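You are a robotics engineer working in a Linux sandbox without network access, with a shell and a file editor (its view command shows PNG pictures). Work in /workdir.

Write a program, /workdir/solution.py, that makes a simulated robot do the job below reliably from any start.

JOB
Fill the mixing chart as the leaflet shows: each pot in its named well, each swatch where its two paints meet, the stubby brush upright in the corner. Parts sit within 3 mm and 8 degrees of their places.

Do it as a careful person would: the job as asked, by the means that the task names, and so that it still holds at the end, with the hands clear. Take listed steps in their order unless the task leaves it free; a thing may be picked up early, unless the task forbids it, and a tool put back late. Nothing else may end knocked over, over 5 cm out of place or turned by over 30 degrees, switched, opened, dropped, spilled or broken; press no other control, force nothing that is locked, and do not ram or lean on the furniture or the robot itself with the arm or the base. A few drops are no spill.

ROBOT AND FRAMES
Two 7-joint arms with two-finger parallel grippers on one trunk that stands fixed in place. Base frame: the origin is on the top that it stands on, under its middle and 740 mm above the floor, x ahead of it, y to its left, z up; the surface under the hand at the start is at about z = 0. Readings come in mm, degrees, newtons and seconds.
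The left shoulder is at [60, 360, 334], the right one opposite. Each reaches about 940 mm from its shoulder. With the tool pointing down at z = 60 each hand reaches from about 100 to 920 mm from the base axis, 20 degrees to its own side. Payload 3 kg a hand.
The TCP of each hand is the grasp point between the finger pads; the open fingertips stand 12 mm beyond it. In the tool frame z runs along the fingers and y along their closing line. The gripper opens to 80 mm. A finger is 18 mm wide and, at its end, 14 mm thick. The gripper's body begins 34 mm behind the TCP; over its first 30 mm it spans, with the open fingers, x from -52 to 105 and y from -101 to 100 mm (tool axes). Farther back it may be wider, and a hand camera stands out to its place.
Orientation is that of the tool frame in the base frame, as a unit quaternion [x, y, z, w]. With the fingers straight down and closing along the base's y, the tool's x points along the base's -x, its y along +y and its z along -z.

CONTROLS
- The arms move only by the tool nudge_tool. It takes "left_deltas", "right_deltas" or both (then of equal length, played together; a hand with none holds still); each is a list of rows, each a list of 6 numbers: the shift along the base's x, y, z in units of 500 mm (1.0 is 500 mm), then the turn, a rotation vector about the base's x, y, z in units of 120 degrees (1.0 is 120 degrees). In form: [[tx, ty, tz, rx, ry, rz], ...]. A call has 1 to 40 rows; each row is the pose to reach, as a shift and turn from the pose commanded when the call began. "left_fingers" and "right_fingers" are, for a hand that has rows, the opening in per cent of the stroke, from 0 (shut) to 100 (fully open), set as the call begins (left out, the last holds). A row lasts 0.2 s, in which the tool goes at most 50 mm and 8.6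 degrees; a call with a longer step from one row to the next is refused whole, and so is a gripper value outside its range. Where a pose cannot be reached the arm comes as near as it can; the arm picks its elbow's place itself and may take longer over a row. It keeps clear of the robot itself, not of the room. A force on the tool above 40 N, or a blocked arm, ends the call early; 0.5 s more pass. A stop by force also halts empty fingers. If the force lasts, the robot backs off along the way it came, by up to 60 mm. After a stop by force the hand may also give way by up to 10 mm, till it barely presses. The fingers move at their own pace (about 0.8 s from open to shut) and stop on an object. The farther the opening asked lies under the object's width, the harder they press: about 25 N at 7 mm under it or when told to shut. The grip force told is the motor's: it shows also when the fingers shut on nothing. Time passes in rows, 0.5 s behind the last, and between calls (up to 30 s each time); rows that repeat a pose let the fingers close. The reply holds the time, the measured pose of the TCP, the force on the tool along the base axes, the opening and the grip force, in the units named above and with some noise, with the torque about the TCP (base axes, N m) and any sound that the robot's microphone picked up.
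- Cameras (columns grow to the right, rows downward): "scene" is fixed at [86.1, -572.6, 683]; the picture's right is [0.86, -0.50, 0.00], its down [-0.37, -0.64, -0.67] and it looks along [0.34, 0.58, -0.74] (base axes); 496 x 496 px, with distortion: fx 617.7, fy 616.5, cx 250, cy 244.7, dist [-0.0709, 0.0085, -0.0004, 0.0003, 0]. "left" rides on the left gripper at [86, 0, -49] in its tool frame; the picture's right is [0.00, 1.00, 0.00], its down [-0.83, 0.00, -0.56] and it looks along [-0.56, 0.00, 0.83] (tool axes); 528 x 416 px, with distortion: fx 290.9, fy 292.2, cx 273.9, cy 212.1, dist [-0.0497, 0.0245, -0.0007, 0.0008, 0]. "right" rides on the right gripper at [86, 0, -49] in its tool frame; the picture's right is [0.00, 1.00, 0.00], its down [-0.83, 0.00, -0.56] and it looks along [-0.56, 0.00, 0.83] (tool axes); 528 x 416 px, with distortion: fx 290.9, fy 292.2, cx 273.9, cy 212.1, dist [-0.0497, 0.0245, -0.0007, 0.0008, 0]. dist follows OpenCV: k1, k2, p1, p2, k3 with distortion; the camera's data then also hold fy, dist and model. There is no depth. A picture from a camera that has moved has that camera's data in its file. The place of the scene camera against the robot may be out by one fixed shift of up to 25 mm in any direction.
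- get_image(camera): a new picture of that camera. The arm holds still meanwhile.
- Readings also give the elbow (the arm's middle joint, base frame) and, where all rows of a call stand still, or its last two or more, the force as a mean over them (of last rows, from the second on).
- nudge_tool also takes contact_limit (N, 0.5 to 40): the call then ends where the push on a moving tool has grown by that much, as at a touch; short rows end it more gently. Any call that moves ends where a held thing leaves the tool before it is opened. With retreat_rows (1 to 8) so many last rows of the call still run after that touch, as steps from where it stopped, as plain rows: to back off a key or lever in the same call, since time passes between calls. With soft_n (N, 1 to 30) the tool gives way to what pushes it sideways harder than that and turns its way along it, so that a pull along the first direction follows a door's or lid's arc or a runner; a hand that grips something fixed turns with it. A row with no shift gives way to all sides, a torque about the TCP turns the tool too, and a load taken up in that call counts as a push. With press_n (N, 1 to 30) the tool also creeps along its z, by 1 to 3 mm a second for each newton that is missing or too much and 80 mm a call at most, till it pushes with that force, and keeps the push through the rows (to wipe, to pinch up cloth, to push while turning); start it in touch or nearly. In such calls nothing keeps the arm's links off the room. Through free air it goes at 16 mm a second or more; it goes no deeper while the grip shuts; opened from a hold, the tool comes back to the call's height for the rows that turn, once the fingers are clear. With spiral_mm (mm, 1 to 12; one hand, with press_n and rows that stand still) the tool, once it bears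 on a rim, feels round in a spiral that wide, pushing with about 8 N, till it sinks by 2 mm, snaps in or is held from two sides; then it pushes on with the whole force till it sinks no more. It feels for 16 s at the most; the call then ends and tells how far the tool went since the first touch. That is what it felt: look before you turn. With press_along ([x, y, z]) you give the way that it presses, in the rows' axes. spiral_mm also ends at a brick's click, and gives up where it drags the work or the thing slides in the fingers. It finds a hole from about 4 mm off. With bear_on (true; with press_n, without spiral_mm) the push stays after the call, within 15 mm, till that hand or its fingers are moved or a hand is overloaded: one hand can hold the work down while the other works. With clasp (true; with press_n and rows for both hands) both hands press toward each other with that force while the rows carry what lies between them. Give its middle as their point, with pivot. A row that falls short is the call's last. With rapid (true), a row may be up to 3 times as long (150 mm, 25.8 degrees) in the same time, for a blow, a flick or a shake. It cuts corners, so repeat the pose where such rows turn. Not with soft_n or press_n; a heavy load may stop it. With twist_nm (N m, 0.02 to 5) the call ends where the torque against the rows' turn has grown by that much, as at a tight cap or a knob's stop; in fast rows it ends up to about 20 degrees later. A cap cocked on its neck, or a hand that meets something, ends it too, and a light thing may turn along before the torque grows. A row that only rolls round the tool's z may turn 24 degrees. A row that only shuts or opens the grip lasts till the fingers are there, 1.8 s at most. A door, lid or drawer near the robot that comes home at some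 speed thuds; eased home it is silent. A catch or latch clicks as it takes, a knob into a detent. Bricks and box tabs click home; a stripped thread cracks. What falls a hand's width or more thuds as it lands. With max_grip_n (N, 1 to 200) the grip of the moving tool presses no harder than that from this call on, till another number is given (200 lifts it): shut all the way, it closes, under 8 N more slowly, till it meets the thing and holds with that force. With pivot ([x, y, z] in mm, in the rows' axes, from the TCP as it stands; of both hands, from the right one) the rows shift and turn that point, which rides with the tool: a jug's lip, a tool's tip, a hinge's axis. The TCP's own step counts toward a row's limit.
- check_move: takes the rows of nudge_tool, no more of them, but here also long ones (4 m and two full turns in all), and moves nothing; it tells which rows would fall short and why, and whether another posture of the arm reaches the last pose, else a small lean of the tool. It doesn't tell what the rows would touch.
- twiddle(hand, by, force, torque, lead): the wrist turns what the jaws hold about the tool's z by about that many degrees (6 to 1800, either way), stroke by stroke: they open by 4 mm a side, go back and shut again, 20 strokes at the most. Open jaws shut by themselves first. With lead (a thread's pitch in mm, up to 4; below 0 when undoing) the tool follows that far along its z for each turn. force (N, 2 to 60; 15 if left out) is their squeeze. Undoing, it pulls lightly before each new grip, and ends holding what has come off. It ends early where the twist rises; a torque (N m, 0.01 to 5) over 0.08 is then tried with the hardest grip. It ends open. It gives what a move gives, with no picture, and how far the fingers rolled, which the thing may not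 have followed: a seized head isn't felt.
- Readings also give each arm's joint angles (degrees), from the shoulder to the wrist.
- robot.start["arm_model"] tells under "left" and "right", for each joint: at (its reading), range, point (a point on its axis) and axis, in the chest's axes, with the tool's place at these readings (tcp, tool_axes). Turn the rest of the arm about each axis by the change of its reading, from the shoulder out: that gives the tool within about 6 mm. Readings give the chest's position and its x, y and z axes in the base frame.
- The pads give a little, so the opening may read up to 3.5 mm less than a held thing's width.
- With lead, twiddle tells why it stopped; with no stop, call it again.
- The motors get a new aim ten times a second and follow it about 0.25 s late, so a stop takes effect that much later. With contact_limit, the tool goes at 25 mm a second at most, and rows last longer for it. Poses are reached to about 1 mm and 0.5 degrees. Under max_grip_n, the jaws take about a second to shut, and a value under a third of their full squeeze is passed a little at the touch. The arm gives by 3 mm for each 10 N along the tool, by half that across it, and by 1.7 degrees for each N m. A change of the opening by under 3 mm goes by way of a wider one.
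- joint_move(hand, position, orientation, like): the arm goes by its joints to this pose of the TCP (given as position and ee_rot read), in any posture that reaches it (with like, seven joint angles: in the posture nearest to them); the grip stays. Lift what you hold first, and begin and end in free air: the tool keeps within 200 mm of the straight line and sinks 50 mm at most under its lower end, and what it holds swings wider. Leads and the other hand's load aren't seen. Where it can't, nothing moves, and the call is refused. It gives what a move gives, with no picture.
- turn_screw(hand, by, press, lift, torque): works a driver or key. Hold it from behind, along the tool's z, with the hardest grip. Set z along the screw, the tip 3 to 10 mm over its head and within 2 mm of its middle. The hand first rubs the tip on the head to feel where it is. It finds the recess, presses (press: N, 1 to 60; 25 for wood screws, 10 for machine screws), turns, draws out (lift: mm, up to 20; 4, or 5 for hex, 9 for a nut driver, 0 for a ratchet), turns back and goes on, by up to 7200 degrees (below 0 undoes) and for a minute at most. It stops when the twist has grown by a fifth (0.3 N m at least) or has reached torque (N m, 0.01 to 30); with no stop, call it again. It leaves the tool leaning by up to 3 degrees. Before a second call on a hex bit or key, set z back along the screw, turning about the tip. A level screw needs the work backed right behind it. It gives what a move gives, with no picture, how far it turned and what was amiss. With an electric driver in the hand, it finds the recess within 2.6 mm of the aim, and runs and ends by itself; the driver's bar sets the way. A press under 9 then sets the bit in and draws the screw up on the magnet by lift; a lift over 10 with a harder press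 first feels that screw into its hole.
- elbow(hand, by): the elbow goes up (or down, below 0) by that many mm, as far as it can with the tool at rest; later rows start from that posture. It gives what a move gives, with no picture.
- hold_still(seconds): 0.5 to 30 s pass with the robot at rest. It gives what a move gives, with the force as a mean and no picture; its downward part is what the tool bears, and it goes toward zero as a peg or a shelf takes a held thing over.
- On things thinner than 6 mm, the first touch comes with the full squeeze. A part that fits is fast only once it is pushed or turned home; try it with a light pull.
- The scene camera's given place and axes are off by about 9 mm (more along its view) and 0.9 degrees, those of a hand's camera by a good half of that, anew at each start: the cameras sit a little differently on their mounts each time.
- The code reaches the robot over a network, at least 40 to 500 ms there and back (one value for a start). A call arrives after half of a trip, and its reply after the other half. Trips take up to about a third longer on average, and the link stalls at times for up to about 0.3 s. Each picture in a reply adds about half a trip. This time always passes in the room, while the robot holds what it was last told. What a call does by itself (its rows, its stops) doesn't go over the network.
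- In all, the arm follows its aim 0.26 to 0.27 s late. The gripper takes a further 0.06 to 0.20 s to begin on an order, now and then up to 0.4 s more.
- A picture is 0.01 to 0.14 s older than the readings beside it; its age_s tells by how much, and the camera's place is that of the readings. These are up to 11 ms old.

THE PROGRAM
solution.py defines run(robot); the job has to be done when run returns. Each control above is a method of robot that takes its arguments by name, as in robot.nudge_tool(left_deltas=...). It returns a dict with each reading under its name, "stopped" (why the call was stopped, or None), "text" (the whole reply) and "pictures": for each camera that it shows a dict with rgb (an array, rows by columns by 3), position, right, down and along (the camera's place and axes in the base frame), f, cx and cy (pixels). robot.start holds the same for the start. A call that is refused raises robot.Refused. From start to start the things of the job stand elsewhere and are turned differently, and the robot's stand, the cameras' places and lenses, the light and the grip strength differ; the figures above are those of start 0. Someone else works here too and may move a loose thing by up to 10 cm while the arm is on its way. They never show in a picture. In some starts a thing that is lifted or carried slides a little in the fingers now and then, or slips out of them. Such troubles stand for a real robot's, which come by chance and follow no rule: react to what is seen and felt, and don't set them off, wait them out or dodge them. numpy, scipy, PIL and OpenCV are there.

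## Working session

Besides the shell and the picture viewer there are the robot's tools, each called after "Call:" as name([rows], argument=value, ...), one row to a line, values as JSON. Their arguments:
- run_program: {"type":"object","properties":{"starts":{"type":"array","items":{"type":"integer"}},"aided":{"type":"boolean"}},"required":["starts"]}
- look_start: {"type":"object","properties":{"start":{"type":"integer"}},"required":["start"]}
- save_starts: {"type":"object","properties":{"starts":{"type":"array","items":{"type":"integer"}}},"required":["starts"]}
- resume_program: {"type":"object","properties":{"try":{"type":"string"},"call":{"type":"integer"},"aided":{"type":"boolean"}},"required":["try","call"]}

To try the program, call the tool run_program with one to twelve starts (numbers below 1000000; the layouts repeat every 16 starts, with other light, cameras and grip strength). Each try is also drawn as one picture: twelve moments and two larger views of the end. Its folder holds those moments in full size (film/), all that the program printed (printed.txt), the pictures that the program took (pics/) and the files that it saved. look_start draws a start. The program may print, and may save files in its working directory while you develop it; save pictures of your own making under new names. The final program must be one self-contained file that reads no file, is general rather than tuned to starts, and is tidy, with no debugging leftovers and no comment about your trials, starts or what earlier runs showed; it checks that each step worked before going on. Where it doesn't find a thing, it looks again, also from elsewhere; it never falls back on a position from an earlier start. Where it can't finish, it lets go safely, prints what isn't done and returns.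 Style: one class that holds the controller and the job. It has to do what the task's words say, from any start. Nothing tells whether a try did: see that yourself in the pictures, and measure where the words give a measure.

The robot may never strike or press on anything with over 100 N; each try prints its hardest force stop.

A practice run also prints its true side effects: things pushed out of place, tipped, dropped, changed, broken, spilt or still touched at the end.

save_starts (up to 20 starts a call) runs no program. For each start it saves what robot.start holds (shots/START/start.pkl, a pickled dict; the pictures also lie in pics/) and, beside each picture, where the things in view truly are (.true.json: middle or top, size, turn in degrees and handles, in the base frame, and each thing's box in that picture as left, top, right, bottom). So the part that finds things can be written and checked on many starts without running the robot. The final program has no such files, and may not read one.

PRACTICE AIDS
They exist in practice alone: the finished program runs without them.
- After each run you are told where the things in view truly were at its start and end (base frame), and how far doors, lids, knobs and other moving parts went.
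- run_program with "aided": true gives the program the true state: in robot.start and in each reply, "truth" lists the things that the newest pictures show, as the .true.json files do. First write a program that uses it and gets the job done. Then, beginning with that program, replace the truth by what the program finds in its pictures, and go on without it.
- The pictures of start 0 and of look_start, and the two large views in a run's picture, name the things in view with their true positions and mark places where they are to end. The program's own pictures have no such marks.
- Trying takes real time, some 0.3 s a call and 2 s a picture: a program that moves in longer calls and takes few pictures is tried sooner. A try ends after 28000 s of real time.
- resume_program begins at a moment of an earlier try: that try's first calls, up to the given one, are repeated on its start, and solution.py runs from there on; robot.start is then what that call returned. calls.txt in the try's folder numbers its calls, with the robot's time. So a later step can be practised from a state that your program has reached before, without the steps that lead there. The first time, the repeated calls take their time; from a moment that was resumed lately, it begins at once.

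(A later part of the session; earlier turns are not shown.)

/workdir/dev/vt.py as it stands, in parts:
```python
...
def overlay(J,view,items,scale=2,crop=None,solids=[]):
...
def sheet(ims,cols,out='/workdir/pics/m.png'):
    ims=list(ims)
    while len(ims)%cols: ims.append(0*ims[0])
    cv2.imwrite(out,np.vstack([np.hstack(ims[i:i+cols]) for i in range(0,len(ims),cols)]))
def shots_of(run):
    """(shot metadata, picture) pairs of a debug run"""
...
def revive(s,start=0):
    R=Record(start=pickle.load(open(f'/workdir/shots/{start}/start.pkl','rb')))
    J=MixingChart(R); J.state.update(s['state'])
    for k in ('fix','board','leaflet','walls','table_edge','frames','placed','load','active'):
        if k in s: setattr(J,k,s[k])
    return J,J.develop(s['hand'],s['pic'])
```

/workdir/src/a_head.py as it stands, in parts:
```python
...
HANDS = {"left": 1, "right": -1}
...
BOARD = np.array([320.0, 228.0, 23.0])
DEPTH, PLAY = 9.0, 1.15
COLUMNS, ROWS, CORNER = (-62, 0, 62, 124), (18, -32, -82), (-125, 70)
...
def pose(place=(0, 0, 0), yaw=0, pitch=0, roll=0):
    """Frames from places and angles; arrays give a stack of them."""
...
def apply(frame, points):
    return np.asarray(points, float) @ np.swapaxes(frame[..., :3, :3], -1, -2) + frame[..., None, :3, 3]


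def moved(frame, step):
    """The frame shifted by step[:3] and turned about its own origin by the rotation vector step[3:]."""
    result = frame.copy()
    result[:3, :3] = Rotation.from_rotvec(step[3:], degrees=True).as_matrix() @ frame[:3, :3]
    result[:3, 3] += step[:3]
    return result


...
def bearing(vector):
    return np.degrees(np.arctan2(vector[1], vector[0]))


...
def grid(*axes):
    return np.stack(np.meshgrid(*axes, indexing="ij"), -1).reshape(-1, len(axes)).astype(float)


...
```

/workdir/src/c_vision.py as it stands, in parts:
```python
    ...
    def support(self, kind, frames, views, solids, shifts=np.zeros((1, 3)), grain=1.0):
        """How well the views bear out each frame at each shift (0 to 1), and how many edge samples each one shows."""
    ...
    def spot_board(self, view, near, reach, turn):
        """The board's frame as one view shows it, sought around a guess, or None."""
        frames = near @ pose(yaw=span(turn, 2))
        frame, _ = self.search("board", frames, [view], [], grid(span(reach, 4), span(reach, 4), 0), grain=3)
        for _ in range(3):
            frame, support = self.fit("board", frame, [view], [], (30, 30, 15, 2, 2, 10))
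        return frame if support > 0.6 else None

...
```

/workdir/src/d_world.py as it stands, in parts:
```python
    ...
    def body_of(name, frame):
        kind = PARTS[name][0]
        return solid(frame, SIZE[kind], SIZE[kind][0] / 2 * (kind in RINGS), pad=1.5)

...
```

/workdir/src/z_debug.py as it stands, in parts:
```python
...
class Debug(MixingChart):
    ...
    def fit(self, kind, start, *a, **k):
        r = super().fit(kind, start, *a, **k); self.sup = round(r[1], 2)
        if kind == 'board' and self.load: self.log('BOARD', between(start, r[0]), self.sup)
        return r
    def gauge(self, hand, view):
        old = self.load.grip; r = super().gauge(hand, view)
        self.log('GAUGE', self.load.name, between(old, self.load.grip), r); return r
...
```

```bash
cd /workdir && grep -E "EXP" runs/012_start2/log.txt | cut -c18-330 | sed 's/swatch //; s/  */ /g'
```

```text
 EXP mint A 0 0 touch [0.46 0.32 8.12] end [0.06 0.96 7.33 0.31 0.04 0.14] F [0.1, 3.8, -1.0] dt 1.1 ["right joints allow a turn about the tool's z of: [200.0, -210.0]", "stopped in row 1 (right hand): the force on the tool changed by as much as was asked; the commanded pose now lies on the row's line, as
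 EXP mint A 1.2 0 touch [-0.21 1.91 0.51] end [-0.21 1.91 0.51 -0.14 -0.07 -0.07] F [-0.4, -0.2, 0.2] dt 0.0 
 EXP mint A 0 1.2 touch [-1.45 0.64 8.15] end [-1.34 0.84 7.95 0.13 0.11 -0.13] F [0.4, 1.9, -0.1] dt 1.1 ["right joints allow a turn about the tool's z of: [200.0, -210.0]", "stopped in row 1 (right hand): the force on the tool changed by as much as was asked; the commanded pose now lies on the row
 EXP mint A -1.5 -1.5 touch [ 1.38 -1.37 8.22] end [ 1.41 -1.37 8.22 0.03 -0.02 0.31] F [0.0, -0.3, -0.2] dt 1.0 ["right joints allow a turn about the tool's z of: [200.0, -210.0]", "stopped in row 1 (right hand): the force on the tool changed by as much as was asked; the commanded pose now lies on th
 EXP mint A 2.5 0 touch [0.06 2.68 8.6 ] end [ 0.19 2.65 8.4 0.06 -0.07 0.1 ] F [0.2, 0.2, 0.4] dt 1.1 ["right joints allow a turn about the tool's z of: [200.0, -210.0]", "stopped in row 1 (right hand): the force on the tool changed by as much as was asked; the commanded pose now lies on the row's l
 EXP mint A 0 -2.5 touch [ 2.34 -0.79 8.4 ] end [ 2.24 -0.79 8.4 -0.07 0.04 -0.14] F [0.3, -0.1, 0.5] dt 1.0 ["right joints allow a turn about the tool's z of: [200.0, -210.0]", "stopped in row 1 (right hand): the force on the tool changed by as much as was asked; the commanded pose now lies on the ro
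 EXP mint B 0 0 touch [0.73 0.92 7.57] end [ 0.05 2.07 0.46 -0.22 0. -0.33] F [-0.4, -0.3, 0.6] dt 5.4 ["right joints allow a turn about the tool's z of: [200.0, -210.0]", 'the right tool went since the first touch: [-0.6, 1.1, -6.9]', 'stopped in row 2 (right hand): it sank and bears again, or is he
 EXP mint B 1.2 0 touch [0.41 0.98 6.51] end [ 0.21 0.06 0.3 0. -0.13 0.86] F [0.1, -0.3, 0.1] dt 8.1 ["right joints allow a turn about the tool's z of: [200.0, -210.0]", 'the right tool went since the first touch: [-0.4, -1.4, 0.0]', 'stopped in row 2 (right hand): it sank and bears again, or is h
 EXP mint B 0 1.2 touch [-1.24 0.52 7.92] end [-1.35 -1.04 0.63 0.43 0.38 -1. ] F [2.5, 1.1, 2.4] dt 18.7 ["right joints allow a turn about the tool's z of: [200.0, -210.0]", 'the right tool went since the first touch: [-0.7, -1.8, -0.2]']
 EXP mint B -1.5 -1.5 touch [ 2.37 -1.73 8.11] end [-2.68 -1.85 0.11 -0.04 0.11 0.43] F [-0.9, 0.3, 0.7] dt 9.3 ["right joints allow a turn about the tool's z of: [200.0, -210.0]", 'the right tool went since the first touch: [-5.1, -0.1, -7.9]', 'stopped in row 2 (right hand): it sank and bears again,
 EXP mint B 2.5 0 touch [0.73 2.55 8.08] end [-3.22 -0.69 0.36 -0.33 0.18 -0.34] F [0.0, 0.3, 0.5] dt 8.2 ["right joints allow a turn about the tool's z of: [200.0, -210.0]", 'the right tool went since the first touch: [-3.9, -3.1, -7.8]', 'stopped in row 2 (right hand): it sank and bears again, or is h
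 EXP mint B 0 -2.5 touch [ 2.68 -0.54 7.58] end [-2.5 -0.18 -0.43 -0.08 0.11 -0.88] F [0.1, 0.0, 0.1] dt 14.2 ["right joints allow a turn about the tool's z of: [200.0, -210.0]", 'the right tool went since the first touch: [-5.6, 0.3, -7.8]', 'stopped in row 2 (right hand): it sank and bears again, or 
 EXP mint C 0 0 touch [-0.05 -0.47 7.73] end [-4.06 -0.43 -0.26 0.19 -0.28 -0.31] F [4.4, 0.5, 3.3] dt 8.7 ["right joints allow a turn about the tool's z of: [200.0, -210.0]"]
 EXP mint C 1.2 0 touch [-0.01 0.67 7.61] end [-1.23 4.23 7.8 0.17 -0.04 -0.02] F [0.5, 0.2, 2.2] dt 8.7 ["right joints allow a turn about the tool's z of: [200.0, -210.0]"]
 EXP mint C 0 1.2 touch [-1.91 0.83 8.82] end [-6.31 4.6 8.73 0.33 -0.17 0.1 ] F [0.9, -1.3, 2.7] dt 8.7 ["right joints allow a turn about the tool's z of: [200.0, -210.0]"]
 EXP mint C -1.5 -1.5 touch [ 1.65 -2.1 8.22] end [ 0.65 0.5 8.22 -0.05 0.23 0.37] F [0.4, 0.1, 1.2] dt 8.7 ["right joints allow a turn about the tool's z of: [200.0, -210.0]"]
 EXP mint C 2.5 0 touch [-0.76 2.12 8.62] end [-1.84 5.24 8.52 0.27 -0.3 0. ] F [1.6, 0.3, 2.5] dt 8.7 ["right joints allow a turn about the tool's z of: [200.0, -210.0]"]
 EXP mint C 0 -2.5 touch [ 2.35 -0.78 8.26] end [ 1.36 2.17 8.16 0.13 -0.26 0.03] F [-0.3, -1.0, 2.7] dt 8.7 ["right joints allow a turn about the tool's z of: [200.0, -210.0]"]
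 EXP black pot A 0 0 touch [-0.17 0.56 10.33] end [ 0.24 0.57 10.23 0.09 -0.34 0.11] F [-1.2, 0.1, 1.2] dt 1.1 ["right joints allow a turn about the tool's z of: [200.0, -220.0]", "stopped in row 1 (right hand): the force on the tool changed by as much as was asked; the commanded pose now lies on the row's l
 EXP black pot A 1.2 0 touch [ 0.58 0.04 10.18] end [ 1.27 -0.23 10.18 0.1 -0.3 0.13] F [0.1, -0.4, 0.8] dt 1.0 ["right joints allow a turn about the tool's z of: [200.0, -220.0]", "stopped in row 1 (right hand): the force on the tool changed by as much as was asked; the commanded pose now lies on the row's
 EXP black pot A 0 1.2 touch [ 0.94 1.02 10.14] end [ 1.24 1.02 10.14 -0.07 -0.17 0.13] F [0.8, 0.3, 0.9] dt 1.1 ["right joints allow a turn about the tool's z of: [200.0, -220.0]", "stopped in row 1 (right hand): the force on the tool changed by as much as was asked; the commanded pose now lies on the row's 
 EXP black pot A -1.5 -1.5 touch [-2.42 -0.69 10.33] end [-2.43 -0.3 10.33 -0.08 0.31 -0.03] F [-0.7, 0.7, 0.7] dt 1.1 ["right joints allow a turn about the tool's z of: [200.0, -220.0]", "stopped in row 1 (right hand): the force on the tool changed by as much as was asked; the commanded pose now lies on the r
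 EXP black pot A 2.5 0 touch [ 1.82 -1.25 10.22] end [ 1.8 -1.75 10.22 0.18 -0.11 -0.02] F [0.3, 0.3, 1.0] dt 1.1 ["right joints allow a turn about the tool's z of: [200.0, -220.0]", "stopped in row 1 (right hand): the force on the tool changed by as much as was asked; the commanded pose now lies on the row's 
 EXP black pot A 0 -2.5 touch [-1.27 -2.02 10. ] end [-0.98 -1.91 10.1 -0.31 0.07 0.06] F [0.5, 0.4, 2.2] dt 1.0 ["right joints allow a turn about the tool's z of: [200.0, -220.0]", "stopped in row 1 (right hand): the force on the tool changed by as much as was asked; the commanded pose now lies on the row's
 EXP black pot B 0 0 touch [-0.38 0.4 10.11] end [ 0.34 0.51 10.11 0.16 -0.19 0.64] F [1.3, -0.6, 2.3] dt 17.3 ["right joints allow a turn about the tool's z of: [200.0, -220.0]", 'the right tool went since the first touch: [0.4, 0.1, 0.0]']
 EXP black pot B 1.2 0 touch [ 1.19 -0.53 9.67] end [ 0.91 0.69 9.56 0.42 -0.28 0.63] F [0.1, -0.9, 2.9] dt 17.3 ["right joints allow a turn about the tool's z of: [200.0, -220.0]", 'the right tool went since the first touch: [-0.7, 1.1, -0.1]']
 EXP black pot B 0 1.2 touch [0.74 1.23 9.96] end [-0.63 2.33 9.65 0.03 0.03 0.13] F [-0.9, -0.1, 1.6] dt 17.3 ["right joints allow a turn about the tool's z of: [200.0, -220.0]", 'the right tool went since the first touch: [-1.5, 1.1, -0.1]']
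 EXP black pot B -1.5 -1.5 touch [-2.01 -0.91 9.95] end [-6.51 -4.11 1.95 -0.06 0.05 0.06] F [0.0, -0.3, 1.6] dt 11.6 ["right joints allow a turn about the tool's z of: [200.0, -220.0]", 'the right tool went since the first touch: [-4.6, -3.3, -8.0]', 'stopped in row 2 (right hand): it sank and bears again, 
 EXP black pot B 2.5 0 touch [ 1.97 -1.26 10.16] end [ 0.87 -0.23 10.06 0.06 -0.08 -0.02] F [-0.4, -1.3, 3.6] dt 17.2 ["right joints allow a turn about the tool's z of: [200.0, -220.0]", 'the right tool went since the first touch: [-1.2, 1.0, -0.1]']
 EXP black pot B 0 -2.5 touch [-2.14 -2.29 10.16] end [-6.46 -4.53 2.46 -0.01 0.01 -0.1 ] F [-0.1, 0.5, 0.5] dt 17.6 ["right joints allow a turn about the tool's z of: [200.0, -220.0]", 'the right tool went since the first touch: [-4.4, -2.0, -7.8]', 'stopped in row 2 (right hand): it sank and bears again, or 
 EXP black pot C 0 0 touch [-0.41 0.01 10.29] end [-1. 3.52 9.89 0.1 -0.05 -0.03] F [0.6, -0.5, 3.1] dt 8.9 ["right joints allow a turn about the tool's z of: [200.0, -220.0]"]
 EXP black pot C 1.2 0 touch [ 1.85 -0.49 10.22] end [ 0.35 2.72 10.01 0.21 -0.06 -0.03] F [-0.8, 0.2, 1.9] dt 8.7 ["right joints allow a turn about the tool's z of: [200.0, -220.0]"]
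 EXP black pot C 0 1.2 touch [ 0.28 0.96 10.18] end [-0.91 3.57 9.88 0.25 -0.16 0.54] F [-0.6, 0.1, 3.0] dt 8.7 ["right joints allow a turn about the tool's z of: [200.0, -220.0]"]
 EXP black pot C -1.5 -1.5 touch [-2.53 0.09 10.06] end [-2.7 2.71 9.86 -0.24 -0.13 -0.04] F [-0.1, 0.4, 3.9] dt 8.7 ["right joints allow a turn about the tool's z of: [200.0, -220.0]"]
 EXP black pot C 2.5 0 touch [ 3.14 -0.4 9.85] end [1.55 2.02 9.95 0.36 0.07 0.37] F [-0.3, 0.0, 1.9] dt 8.7 ["right joints allow a turn about the tool's z of: [200.0, -220.0]"]
 EXP black pot C 0 -2.5 touch [-1.78 -2.03 10.03] end [-3.07 1. 10.23 0.4 0.21 -0.21] F [-1.0, 1.3, 2.9] dt 8.7 ["right joints allow a turn about the tool's z of: [200.0, -220.0]"]
 EXP brush A 0 0 touch [-0.31 -0.6 7.85] end [-0.31 -0.5 7.65 0.15 -0.31 0.17] F [-0.1, -0.6, -0.2] dt 1.1 ["right joints allow a turn about the tool's z of: [200.0, -190.0]", "stopped in row 1 (right hand): the force on the tool changed by as much as was asked; the commanded pose now lies on the row's lin
 EXP brush A 1.2 0 touch [0.76 0.62 9.33] end [ 0.86 0.52 9.33 -0.06 0.26 -0.15] F [0.0, -0.8, 0.7] dt 1.1 ["right joints allow a turn about the tool's z of: [200.0, -190.0]", "stopped in row 1 (right hand): the force on the tool changed by as much as was asked; the commanded pose now lies on the row's line, 
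 EXP brush A 0 1.2 touch [-0.16 1.47 9.59] end [-0.26 1.57 9.59 -0.27 -0.01 0.01] F [-1.6, -0.5, 0.4] dt 1.0 ["right joints allow a turn about the tool's z of: [200.0, -190.0]", "stopped in row 1 (right hand): the force on the tool changed by as much as was asked; the commanded pose now lies on the row's li
 EXP brush A -1.5 -1.5 touch [-1.34 -2.24 9.73] end [-1.34 -2.04 9.73 -0.01 -0.01 -0.14] F [-0.6, 0.5, 1.3] dt 1.1 ["right joints allow a turn about the tool's z of: [200.0, -190.0]", "stopped in row 1 (right hand): the force on the tool changed by as much as was asked; the commanded pose now lies on the row's
 EXP brush A 2.5 0 touch [ 3.92 -0.28 10.59] end [ 3.79 -0.28 10.59 -0.14 0.14 0.16] F [-0.8, 0.1, 0.1] dt 1.1 ["right joints allow a turn about the tool's z of: [200.0, -190.0]", "stopped in row 1 (right hand): the force on the tool changed by as much as was asked; the commanded pose now lies on the row's lin
 EXP brush A 0 -2.5 touch [-0.16 -2.54 3.46] end [ 0.36 -2.08 4.86 -0.42 0.03 -0.18] F [0.8, 0.8, 0.7] dt 0.9 ["right joints allow a turn about the tool's z of: [200.0, -190.0]"]
 EXP brush B 0 0 touch [-0.52 0.88 8.68] end [-0.78 0.52 1.96 -0.73 -0.27 -0.17] F [0.1, 0.0, 0.4] dt 3.9 ["right joints allow a turn about the tool's z of: [200.0, -190.0]", 'the right tool went since the first touch: [-0.5, -0.2, -6.6]', 'stopped in row 2 (right hand): it sank and bears again, or is held f
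 EXP brush B 1.2 0 touch [1.11 0.06 9.05] end [ 0.23 -1.28 2.13 -0.32 -0.03 0.15] F [-0.7, 0.3, 0.5] dt 4.4 ["right joints allow a turn about the tool's z of: [200.0, -190.0]", 'the right tool went since the first touch: [-1.2, -1.0, -7.0]', 'stopped in row 2 (right hand): it sank and bears again, or is held f
 EXP brush B 0 1.2 touch [0.26 1.28 9.66] end [-0.73 -1.59 2.45 -0.65 -0.9 0.19] F [0.4, -0.6, 0.5] dt 6.9 ["right joints allow a turn about the tool's z of: [200.0, -190.0]", 'the right tool went since the first touch: [-1.3, -2.4, -7.2]', 'stopped in row 2 (right hand): it sank and bears again, or is held f
 EXP brush B -1.5 -1.5 touch [-2.57 -1.66 10.59] end [-0.96 -2.53 3.09 0.22 -0.57 -0.08] F [1.2, 0.0, -0.2] dt 6.2 ["right joints allow a turn about the tool's z of: [200.0, -190.0]", 'the right tool went since the first touch: [1.3, -0.9, -7.5]', 'stopped in row 2 (right hand): it sank and bears again, or is 
 EXP brush B 2.5 0 touch [ 2.57 -0.65 10.96] end [ 0.49 -0.89 3.36 -0.46 0.36 0.04] F [-0.4, 0.3, -0.3] dt 4.6 ["right joints allow a turn about the tool's z of: [200.0, -190.0]", 'the right tool went since the first touch: [-2.0, -0.3, -7.9]', 'stopped in row 2 (right hand): it sank and bears again, or is he
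 EXP brush B 0 -2.5 touch [-0.24 -1.79 2.18] end [-0.24 -1.79 2.18 0.23 -0.25 -0.08] F [-0.6, -0.4, -0.2] dt 0.0 
 EXP brush C 0 0 touch [-1.1 0.53 9.2 ] end [-1.33 -0.88 2.29 -0.61 -0.61 -0.25] F [4.0, -0.9, 1.2] dt 8.7 ["right joints allow a turn about the tool's z of: [200.0, -190.0]"]
 EXP brush C 1.2 0 touch [ 1.2 0.1 10.38] end [-1.69 -0.78 3.38 -0.3 -0.02 0.03] F [3.2, -1.9, 0.7] dt 8.7 ["right joints allow a turn about the tool's z of: [200.0, -190.0]"]
 EXP brush C 0 1.2 touch [-1.03 0.76 9.64] end [-2.7 -0.42 3.03 -0.19 0.01 -0.49] F [2.8, -3.1, 1.3] dt 8.7 ["right joints allow a turn about the tool's z of: [200.0, -190.0]"]
 EXP brush C -1.5 -1.5 touch [-0.95 -0.87 9.96] end [-3.28 -0.36 2.76 -0.05 -0.03 0.1 ] F [2.2, -2.5, 1.6] dt 8.6 ["right joints allow a turn about the tool's z of: [200.0, -190.0]"]
 EXP brush C 2.5 0 touch [ 2.43 0.3 10.83] end [ 1.74 2.5 10.73 0.12 -0.37 0.01] F [0.9, -0.2, 2.4] dt 8.7 ["right joints allow a turn about the tool's z of: [200.0, -190.0]"]
 EXP brush C 0 -2.5 touch [-0.25 -2.4 10.78] end [-3.46 -0.52 3.08 0.03 -0.03 -0. ] F [1.9, -2.7, 2.3] dt 8.7 ["right joints allow a turn about the tool's z of: [200.0, -190.0]"]
```

```bash
cd /workdir && grep -E "GAUGE|PLAN|TRACK|SOUND|STOP" runs/012_start2/log.txt | cut -c18-150 | sed 's/  */ /g' | awk '{print}' | cut -c1-90 | head -80; grep BOARD runs/012_start2/log.txt | sed -n '1p;18p;19p;38p;50p'
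```

```text
 PLAN mint swatch [ 331.73 -169.78 10. ] ('left', '[ 331.7 -169.8 21.5] y-110 t0', np.floa
 TRACK mint swatch False [ 1.7 0.06 -0. 0. -0. 6.4 ] 0.07
 PLAN mint swatch [ 379.43 -138.42 10. ] ('right', '[ 379.4 -138.4 21.5] y69 t0', np.float
 TRACK mint swatch [ True] [-0.4 0.7 -0. 0. -0. 0.25] 0.85
 GAUGE mint swatch [-0.81 0.44 -0.29 -0.02 -0.12 0.23] 0.7929085625542535
 GAUGE mint swatch [-0.15 0.02 0.21 -0.05 -0.03 -0.36] 0.7112484402126736
 GAUGE mint swatch [-0.32 0. -0.13 -0.02 0.22 -0.11] 0.7285167270236546
 GAUGE mint swatch [ 0.03 -0.32 0.02 -0.11 -0.31 0.14] 0.7611493428548177
 GAUGE mint swatch [ 0.46 0.33 -0.38 -0.03 -0.11 0.45] 0.7152804056803386
 GAUGE mint swatch [-0.41 -0.46 0.2 -0.03 0.38 -0.25] 0.7225404527452257
 GAUGE mint swatch [-0.01 0.32 0.23 -0.04 -0.1 -0.14] 0.7583075629340278
 STOP nudge_tool stopped in row 2 (right hand): it sank and bears again, or is held from t
 GAUGE mint swatch [ 0.28 -0.15 0.06 -0.03 0.1 -0.05] 0.7501736958821614
 STOP nudge_tool stopped in row 2 (right hand): it sank and bears again, or is held from t
 GAUGE mint swatch [-0.48 0.19 -0.32 0.05 -0.34 -0.09] 0.7081196826437245
 GAUGE mint swatch [ 0.43 0.07 0.31 -0.04 0.14 -0.14] 0.7163873460557726
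 STOP nudge_tool stopped in row 2 (right hand): it sank and bears again, or is held from t
 GAUGE mint swatch [-0.9 0.32 0.39 0.08 -1.33 0.21] 0.7233064070991848
 STOP nudge_tool stopped in row 2 (right hand): it sank and bears again, or is held from t
 GAUGE mint swatch [-0.31 -0.2 0.39 0.05 -0.25 0.14] 0.7155668839164402
 STOP nudge_tool stopped in row 2 (right hand): it sank and bears again, or is held from t
 GAUGE mint swatch [ 0.23 -0.35 -0.06 -0. -0.36 -0.4 ] 0.7367557101779514
 GAUGE mint swatch [-0.19 0.39 0.13 0.01 -0.06 0.35] 0.7060549841986762
 GAUGE mint swatch [ 1.34 0.01 -1.56 -0.03 1.63 -0.05] 0.7485753377278646
 GAUGE mint swatch [-0.22 -0.15 0.5 0. -0.19 -0.19] 0.7665024651421442
 GAUGE mint swatch [ 0.3 0. -0.3 0.04 -0.16 -0.2 ] 0.7770215352376302
 GAUGE mint swatch [-0.17 -0. 0.26 -0.04 -0.02 0.05] 0.7564104715983073
 GAUGE mint swatch [ 0.16 -0.25 -0.25 -0.05 -0.03 0.2 ] 0.7822807312011719
 PLAN black pot [301.09 383.84 17.5 ] ('right', '[301.1 383.8 26. ] y105 t0', np.float64(4
 TRACK black pot [ True] [-0.38 -0.57 0. -0. 0. -0. ] 0.89
 GAUGE black pot [ 0.32 0.18 -0.42 0.05 -1.03 0. ] 0.8446396453471123
 GAUGE black pot [-0.1 0.11 -0.05 -0.22 -0.15 -0.02] 0.8272605895996094
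 GAUGE black pot [ 0.31 0.35 0.04 -0.04 -0.05 -0. ] 0.8244456037690368
 GAUGE black pot [ 0.01 -0.4 0.02 0. -0.09 0. ] 0.8235242819484276
 GAUGE black pot [-0.1 0.06 -0.09 -0.1 0.03 -0.01] 0.821776008605957
 GAUGE black pot [-0.6 0.09 0.2 0.11 -0.07 0.01] 0.8244115829467773
 GAUGE black pot [ 0.6 0.18 -0.1 -0.02 0.08 -0. ] 0.8316463035873219
 GAUGE black pot [ 0.04 -0.39 0.45 0.05 -0.12 0. ] 0.8471961975097656
 GAUGE black pot [-0.47 0.21 -0.1 -0.04 -0.13 -0. ] 0.8328519821166992
 GAUGE black pot [ 0.31 -0.19 -0.19 0. 0.09 0. ] 0.8289036811152591
 STOP nudge_tool stopped in row 2 (right hand): it sank and bears again, or is held from t
 GAUGE black pot [ 0.08 0.13 -0.21 -0.05 0.03 -0.01] 0.8378680229187012
 GAUGE black pot [-0.18 0.26 -0.31 0.05 -0.25 0.01] 0.8443038940429688
 STOP nudge_tool stopped in row 2 (right hand): it sank and bears again, or is held from t
 GAUGE black pot [ 0.07 0.03 0.17 -0.03 -0.03 -0. ] 0.8306292533874512
 GAUGE black pot [ 0.03 -0.27 0.18 0.07 -0.04 0.01] 0.8440732955932617
 GAUGE black pot [ 0.2 0.14 -0.06 0.02 0.03 0. ] 0.8432851863812797
 GAUGE black pot [-0.22 -0.07 0.22 0.02 -0. 0. ] 0.8434567451477051
 GAUGE black pot [ 0.12 0.21 -0.09 -0.03 -0. -0. ] 0.8226390790335739
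 GAUGE black pot [-0.18 0.02 -0.08 0.08 -0.12 0.01] 0.824810076363479
 GAUGE black pot [ 0.03 0.06 -0. 0.01 -0.04 0. ] 0.8180581117287661
 PLAN brush [431.94 328.25 40. ] ('right', '[431.9 328.2 54. ] y105 t0', np.float64(36.0),
 TRACK brush [ True] [-0.58 0.64 -0. -0. 0. 0. ] 0.74
 GAUGE brush [-0.6 0.08 -1.03 0.32 3.55 -0.07] 0.753630872042674
 GAUGE brush [ 0.73 0.02 -0.33 -0.08 -0.03 0.02] 0.7200382160690596
 GAUGE brush [ 0.27 0.33 -0.18 0.05 0.26 -0.01] 0.6896664706143466
 GAUGE brush [-0.24 -0.39 -0.04 0.08 -0.42 -0.02] 0.7603341588434184
 GAUGE brush [ 0.7 -0.14 -0.41 -0.14 -0.24 0.03] 0.7399238137637868
 GAUGE brush [ 0.36 0.09 -0.48 -0.12 -0.29 0.02] 0.7186075357290415
 GAUGE brush [-1.89 0.07 1.5 0.07 0.93 -0.02] 0.7591970191811616
 STOP nudge_tool stopped in row 2 (right hand): it sank and bears again, or is held from t
 GAUGE brush [ 0.41 -0. -0.36 -0.04 0.62 0.01] 0.7440488563393647
 STOP nudge_tool stopped in row 2 (right hand): it sank and bears again, or is held from t
 GAUGE brush [ 1.1 -0.13 -0.4 -0.1 -0.39 0.03] 0.7531740525189567
 STOP nudge_tool stopped in row 2 (right hand): it sank and bears again, or is held from t
 GAUGE brush [ 0.16 0.69 -0.45 0.23 -0.3 -0.06] 0.7115293329412287
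 STOP nudge_tool stopped in row 2 (right hand): it sank and bears again, or is held from t
 GAUGE brush [ 0.02 -0.34 -0.27 0.08 -0.33 -0.02] 0.7232809419985171
 STOP nudge_tool stopped in row 2 (right hand): it sank and bears again, or is held from t
 GAUGE brush [-1.19 -0.21 1.49 -0.09 1.17 0.03] 0.7545180410709021
 GAUGE brush [ 0.21 0.44 -0.36 0.06 -0.34 -0.02] 0.7039901039817117
 GAUGE brush [ 0.38 -0.18 -0.1 0.03 -0.13 -0.01] 0.7390278003833912
 GAUGE brush [-0.03 -0.19 -0.25 -0.12 0.28 0.03] 0.7528369379978553
 GAUGE brush [ 0.09 0.2 -0.03 0.06 -0.12 -0.02] 0.7485640903688827
 GAUGE brush [ 0.57 -0.2 -0.12 0.07 -0.29 -0.02] 0.7118291667863434
 GAUGE brush [ 0.25 0.12 -0.37 -0.1 -0.04 0.03] 0.7094927567702073
 GAUGE brush [ 0.18 -0.04 -0.43 0.05 -0.1 -0.01] 0.7048361118023212
 103  168.7   116 BOARD [-0.28 -0.32 -0.06 -0.02 -0.02 -0.  ] 0.9
 221  381.2   284 BOARD [-1.74 -0.98 -0.44 -0.07  0.32  0.67] 0.34
 228  396.0   295 BOARD [-1.66 -0.85 -0.7   0.13  0.42  0.59] 0.36
 415  720.5   557 BOARD [-1.49 -1.62  0.67  0.18  0.27  0.26] 0.22
 536  871.2   692 BOARD [-0.32 -0.11 -0.04  0.01 -0.03  0.09] 0.93
```

```bash
cd /workdir && sed -i 's/DEPTH, PLAY = 9.0, 1.15/DEPTH, PLAY = 8.0, 1.15/' src/a_head.py; grep -E "CAL" runs/012_start2/log.txt | cut -c1-300; awk '$1>=92 && $1<=114' runs/012_start2/log.txt | cut -c1-190; cat > /tmp/a.py <<'EOF'
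exec(open('/workdir/dev/vt.py').read())
S=shots_of('012_start2')
ims=[]
L=[i for i,s in enumerate(S) if s['load']]
for i in L[:1]+[L[1]]:
    s=S[i]; J,v=revive(s); J.gauge(s['hand'],v); n=J.load.name
    B,sup=J.fit("board", J.board, [v], [J.body_of(*item) for item in J.frames.items()], (5, 5, 1, 0.3, 0.3, 2))
    I=overlay(J,v,[('swatch',J.frames[n]),('board',B)],scale=3)
    ims.append(I[:800,300:1300])
sheet(ims,2)
EOF
python3 /tmp/a.py
```

```text
  53   80.0    49 CAL 11 [350.93  70.68  22.7 ] -89.96 [array([ 0.94,  0.7 , -5.17,  0.1 , -0.28,  0.28]), array([-2.34,  0.96, -2.23,  0.36, -0.2 ,  0.07])] [np.float64(746.91013273562), np.float64(672.6409155215101)] -520.3590844784899 [556.91 127.49   4.61]
  92  156.7   107   fingers 38.0 38.5 0.0 F [0.5, -0.9, 0.6]
  94  157.8   108   look right 24
  94  157.8   108 TRACK mint swatch [ True] [-0.4   0.7  -0.    0.   -0.    0.25] 0.85
  95  159.8   109   sl [ 379.  -137.7   46.5] err [ 0.87  0.12 -0.4  -0.03 -0.16 -0.26] {'contact_limit': 6} F [-0.5, 0.4, 0.9] dq 5.0 w 38.5 
  96  161.5   110   sl [ 379.  -137.7   21.5] err [-0.53 -0.28  1.3  -0.19  0.28  0.25] {'contact_limit': 5} F [0.3, -1.1, 0.2] dq 5.0 w 38.5 
  97  162.3   110   sl [ 379.  -137.7   21.5] err [-0.43  0.72 -1.3   0.32 -0.06 -0.1 ]  F [-0.4, -0.9, -0.7] dq 1.0 w 38.5 
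  98  163.2   111   sl [ 379.  -137.7   21.5] err [-0.13 -0.18  0.7   0.25  0.04 -0.17]  F [-0.8, 0.5, 0.1] dq 0.0 w 38.5 
  99  164.7   112   fingers 0 21.0 39.0 F [0.1, 1.1, -0.2]
 100  165.8   113   sl [ 379.  -137.9   72.1] err [-1.2  -0.3   0.8   0.03  0.16 -0.  ]  F [0.5, 0.0, -0.8] dq 11.0 w 21.0 
 101  167.5   114   jm right [368.9   8.7  85.6] y90 t0 err 0.3 dq 2.0 [ 48.  16.   2. 141.  -1.  23. -39.] w 21.0 
 103  168.7   116   look right 25
 103  168.7   116 GAUGE mint swatch [-0.81  0.44 -0.29 -0.02 -0.12  0.23] 0.7929085625542535
 103  168.7   116 BOARD [-0.28 -0.32 -0.06 -0.02 -0.02 -0.  ] 0.9
 104  170.5   117   sl [369.1   7.4  49.5] err [ 0.17 -0.61  0.72  0.15  0.04 -0.27]  F [0.1, 0.5, -0.1] dq 6.0 w 21.0 
 105  171.8   118   sl [369.1   7.4  34. ] err [0.47 0.29 9.62 0.15 0.04 0.22] {'contact_limit': 2.5} F [0.1, 0.1, 0.9] dq 1.0 w 21.0 stopped in row 1 (right 
 106  172.9   119   sl [369.1   7.4  39.5] err [0.07 0.89 3.32 0.31 0.04 0.14] {'contact_limit': 4} F [0.1, 3.8, -1.0] dq 0.0 w 21.0 stopped in row 1 (right 
 106  172.9   119 EXP mint swatch A 0 0 touch [0.46 0.32 8.12] end [0.06 0.96 7.33 0.31 0.04 0.14] F [0.1, 3.8, -1.0] dt 1.1 ["right joints allow a turn about the tool's z of: [200.0, -210.0
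 107  173.8   120   sl [369.2   8.3  56.8] err [ 0.5  -1.4   0.1  -0.49 -0.16 -0.  ]  F [0.1, 0.0, -0.2] dq 2.0 w 21.0 
 108  174.6   120   sl [369.1   7.4  65.5] err [-0.03  0.79 -0.28 -0.18 -0.12  0.14]  F [-0.5, -0.2, 0.5] dq 1.0 w 21.0 
 110  175.8   122   look right 26
 110  175.8   122 GAUGE mint swatch [-0.15  0.02  0.21 -0.05 -0.03 -0.36] 0.7112484402126736
 110  175.8   122 BOARD [ 0.01  0.05  0.05  0.02 -0.01 -0.  ] 0.89
 111  177.4   123   sl [369.1   8.5  49.7] err [ 0.17  0.24  0.61  0.34  0.09 -0.07]  F [0.1, 0.5, 0.1] dq 2.0 w 21.0 
 112  179.0   124   sl [369.1   8.5  34.2] err [-0.23  0.74  2.01 -0.14 -0.07 -0.07] {'contact_limit': 2.5} F [-0.4, -0.2, 0.2] dq 2.0 w 21.0 stopped in row 1 (right 
 112  179.0   124 EXP mint swatch A 1.2 0 touch [-0.21  1.91  0.51] end [-0.21  1.91  0.51 -0.14 -0.07 -0.07] F [-0.4, -0.2, 0.2] dt 0.0 
 113  179.9   125   sl [368.9   9.2  50.2] err [-0.2  -1.1  -0.3  -0.08  0.08  0.08]  F [0.7, 0.3, -0.6] dq 2.0 w 21.0 
 114  180.8   126   sl [369.1   8.5  65.7] err [ 0.87 -1.06  1.01  0.26  0.17  0.09]  F [-0.7, -0.5, 0.2] dq 3.0 w 21.0 
```

View /workdir/pics/m.png

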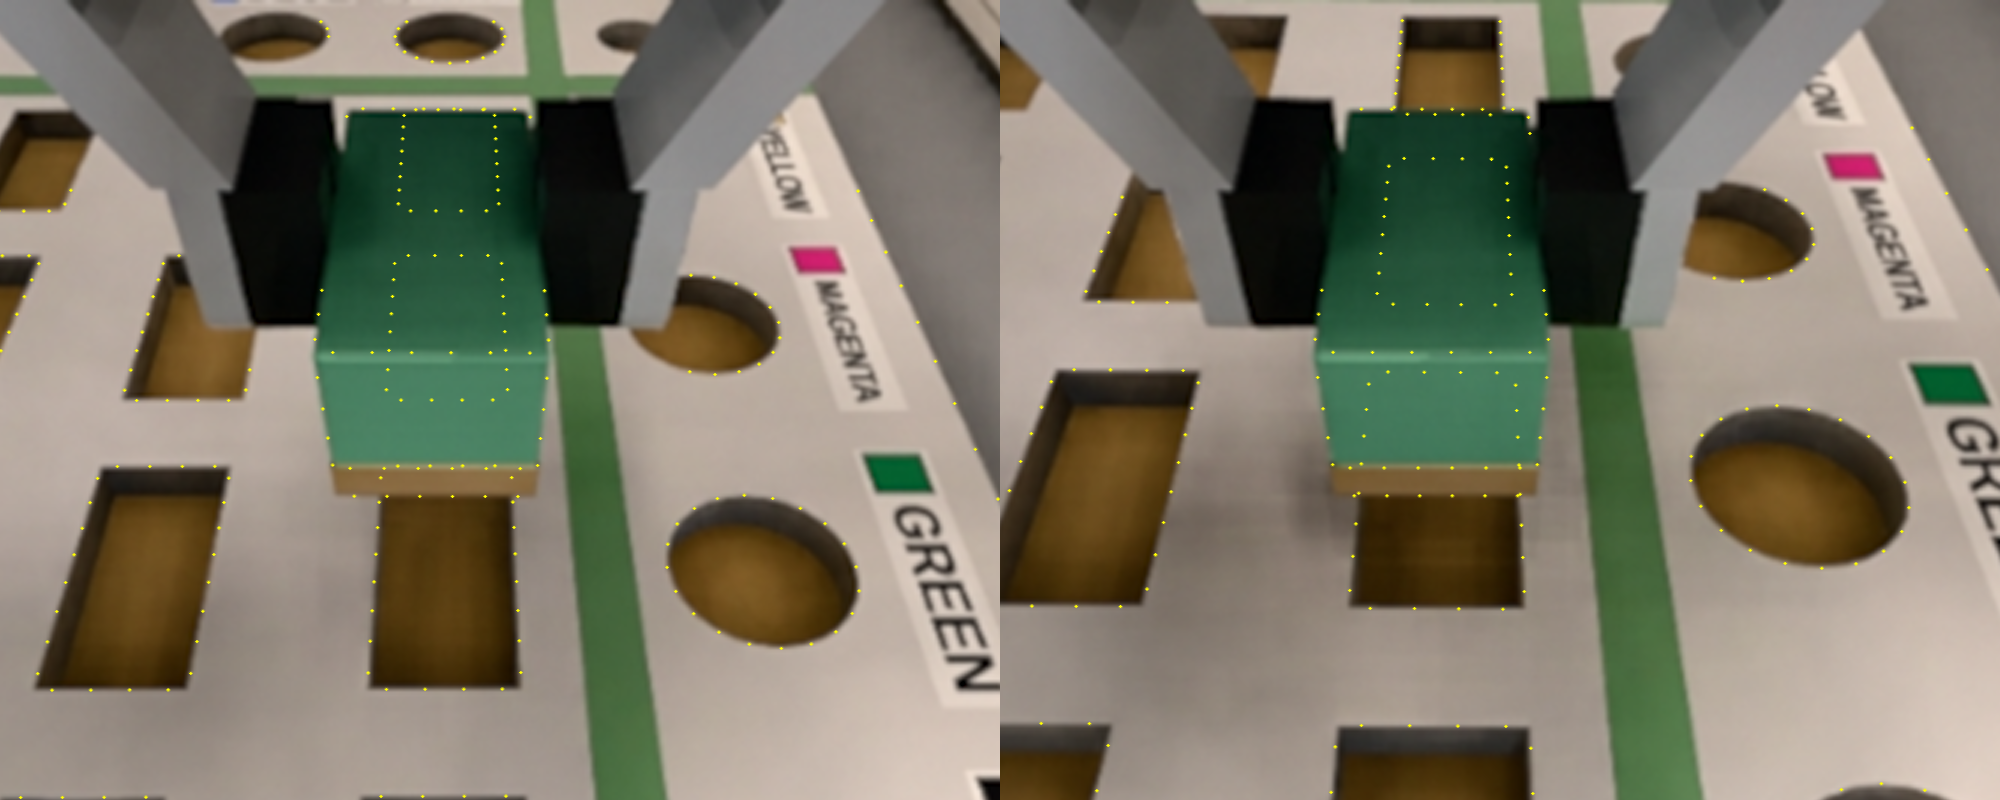

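```bash
cd /workdir && cat dev/data.py | head -40; cat > /tmp/c1.py <<'EOF'
exec(open('/workdir/dev/vt.py').read())
for run in ('011_start0','011_start5','012_start2'):
    S=shots_of(run); B=S[-1]['board']; sight=[]
    for s in S[:14]:
        J,v=revive(s); v.frame=v.mount@S[-1]['fix'][v.hand]
        seen=J.spot_board(v,B,8,2)
        if seen is not None and norm(v.frame[:3,3]-B[:3,3])<470 and J.support('board',seen[None],[v],[])[1].item()>250: sight.append((v,seen))
    corners = grid((-1, 1), (-1, 1), 0) * BOARD / 3
    guess = pose(B[:3, 3]*(1,1,0), bearing(B[:3, 0]))
    eyes = [(view, apply(inv(view.frame) @ seen, corners)) for view, seen in sight]
    for mode in ('free','scale','z22','z22scale'):
        def misfit(x):
            board=guess @ pose(x[:3], x[3]); fixes={hand: moved(pose(), step) for hand, step in zip(HANDS, x[4:16].reshape(2, 6))}
            k=1+x[16]/100
            gaps = [apply(view.mount @ fixes[view.hand], seen*k) - apply(board, corners*k) for view, seen in eyes]
            return np.r_[np.ravel(gaps), x[4:16] * np.tile(np.repeat([0.02, 0.2], 3), 2), (x[2]-22)*(30 if 'z22' in mode else 0), x[16]*(0 if 'scale' in mode else 100)]
        x0=np.zeros(17); x0[2]=22
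        r=least_squares(misfit, x0, loss="soft_l1", f_scale=0.3)
        print(run,len(sight),mode,'z',r.x[2].round(2),'scale%',r.x[16].round(3),'rms',r.fun[:-14].std().round(3),r.x[4:7],r.x[10:13])
EOF
python3 /tmp/c1.py
```

```text
import pickle,glob,numpy as np
def survey(s):
    d=[x for x in sorted(glob.glob(f'/workdir/runs/*_start{s}')) if 7<=int(x.split('/')[-1][:3])<=22][0]
    log=pickle.load(open(d+'/log.pkl','rb')); T={}
    for t in log[0][1]['truth']: T[t['name']]=t
    for h,st,im in log[1:]:
        for t in im['truth']: T[t['name']]=t
    return log[0][1],log[1:],T
011_start0 12 free z 22.47 scale% -0.0 rms 0.152 [-7.7  -0.46  1.84] [-1.06 -1.92  0.65]
011_start0 12 scale z 22.53 scale% -0.088 rms 0.144 [-7.71 -0.44  1.99] [-1.06 -1.9   0.85]
011_start0 12 z22 z 22.0 scale% -0.0 rms 0.172 [-7.65 -0.63  2.27] [-1.03 -2.01  1.07]
011_start0 12 z22scale z 22.0 scale% -0.043 rms 0.17 [-7.65 -0.63  2.37] [-1.03 -2.01  1.19]
011_start5 12 free z 22.89 scale% -0.0 rms 0.175 [ 3.55  1.04 -2.9 ] [-0.42  5.04 -1.58]
011_start5 12 scale z 22.9 scale% -0.023 rms 0.174 [ 3.55  1.04 -2.86] [-0.42  5.04 -1.53]
011_start5 12 z22 z 22.0 scale% 0.0 rms 0.239 [ 3.61  0.79 -2.07] [-0.39  4.76 -0.77]
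011_start5 12 z22scale z 22.0 scale% 0.037 rms 0.238 [ 3.61  0.79 -2.16] [-0.39  4.78 -0.87]
012_start2 12 free z 22.68 scale% -0.0 rms 0.133 [ 0.96  0.7  -5.15] [-2.37  0.95 -2.2 ]
012_start2 12 scale z 22.72 scale% -0.044 rms 0.131 [ 0.96  0.71 -5.08] [-2.37  0.95 -2.11]
012_start2 12 z22 z 22.0 scale% 0.0 rms 0.179 [ 0.94  0.49 -4.53] [-2.35  0.77 -1.59]
012_start2 12 z22scale z 22.0 scale% 0.018 rms 0.178 [ 0.94  0.49 -4.58] [-2.35  0.78 -1.64]
```

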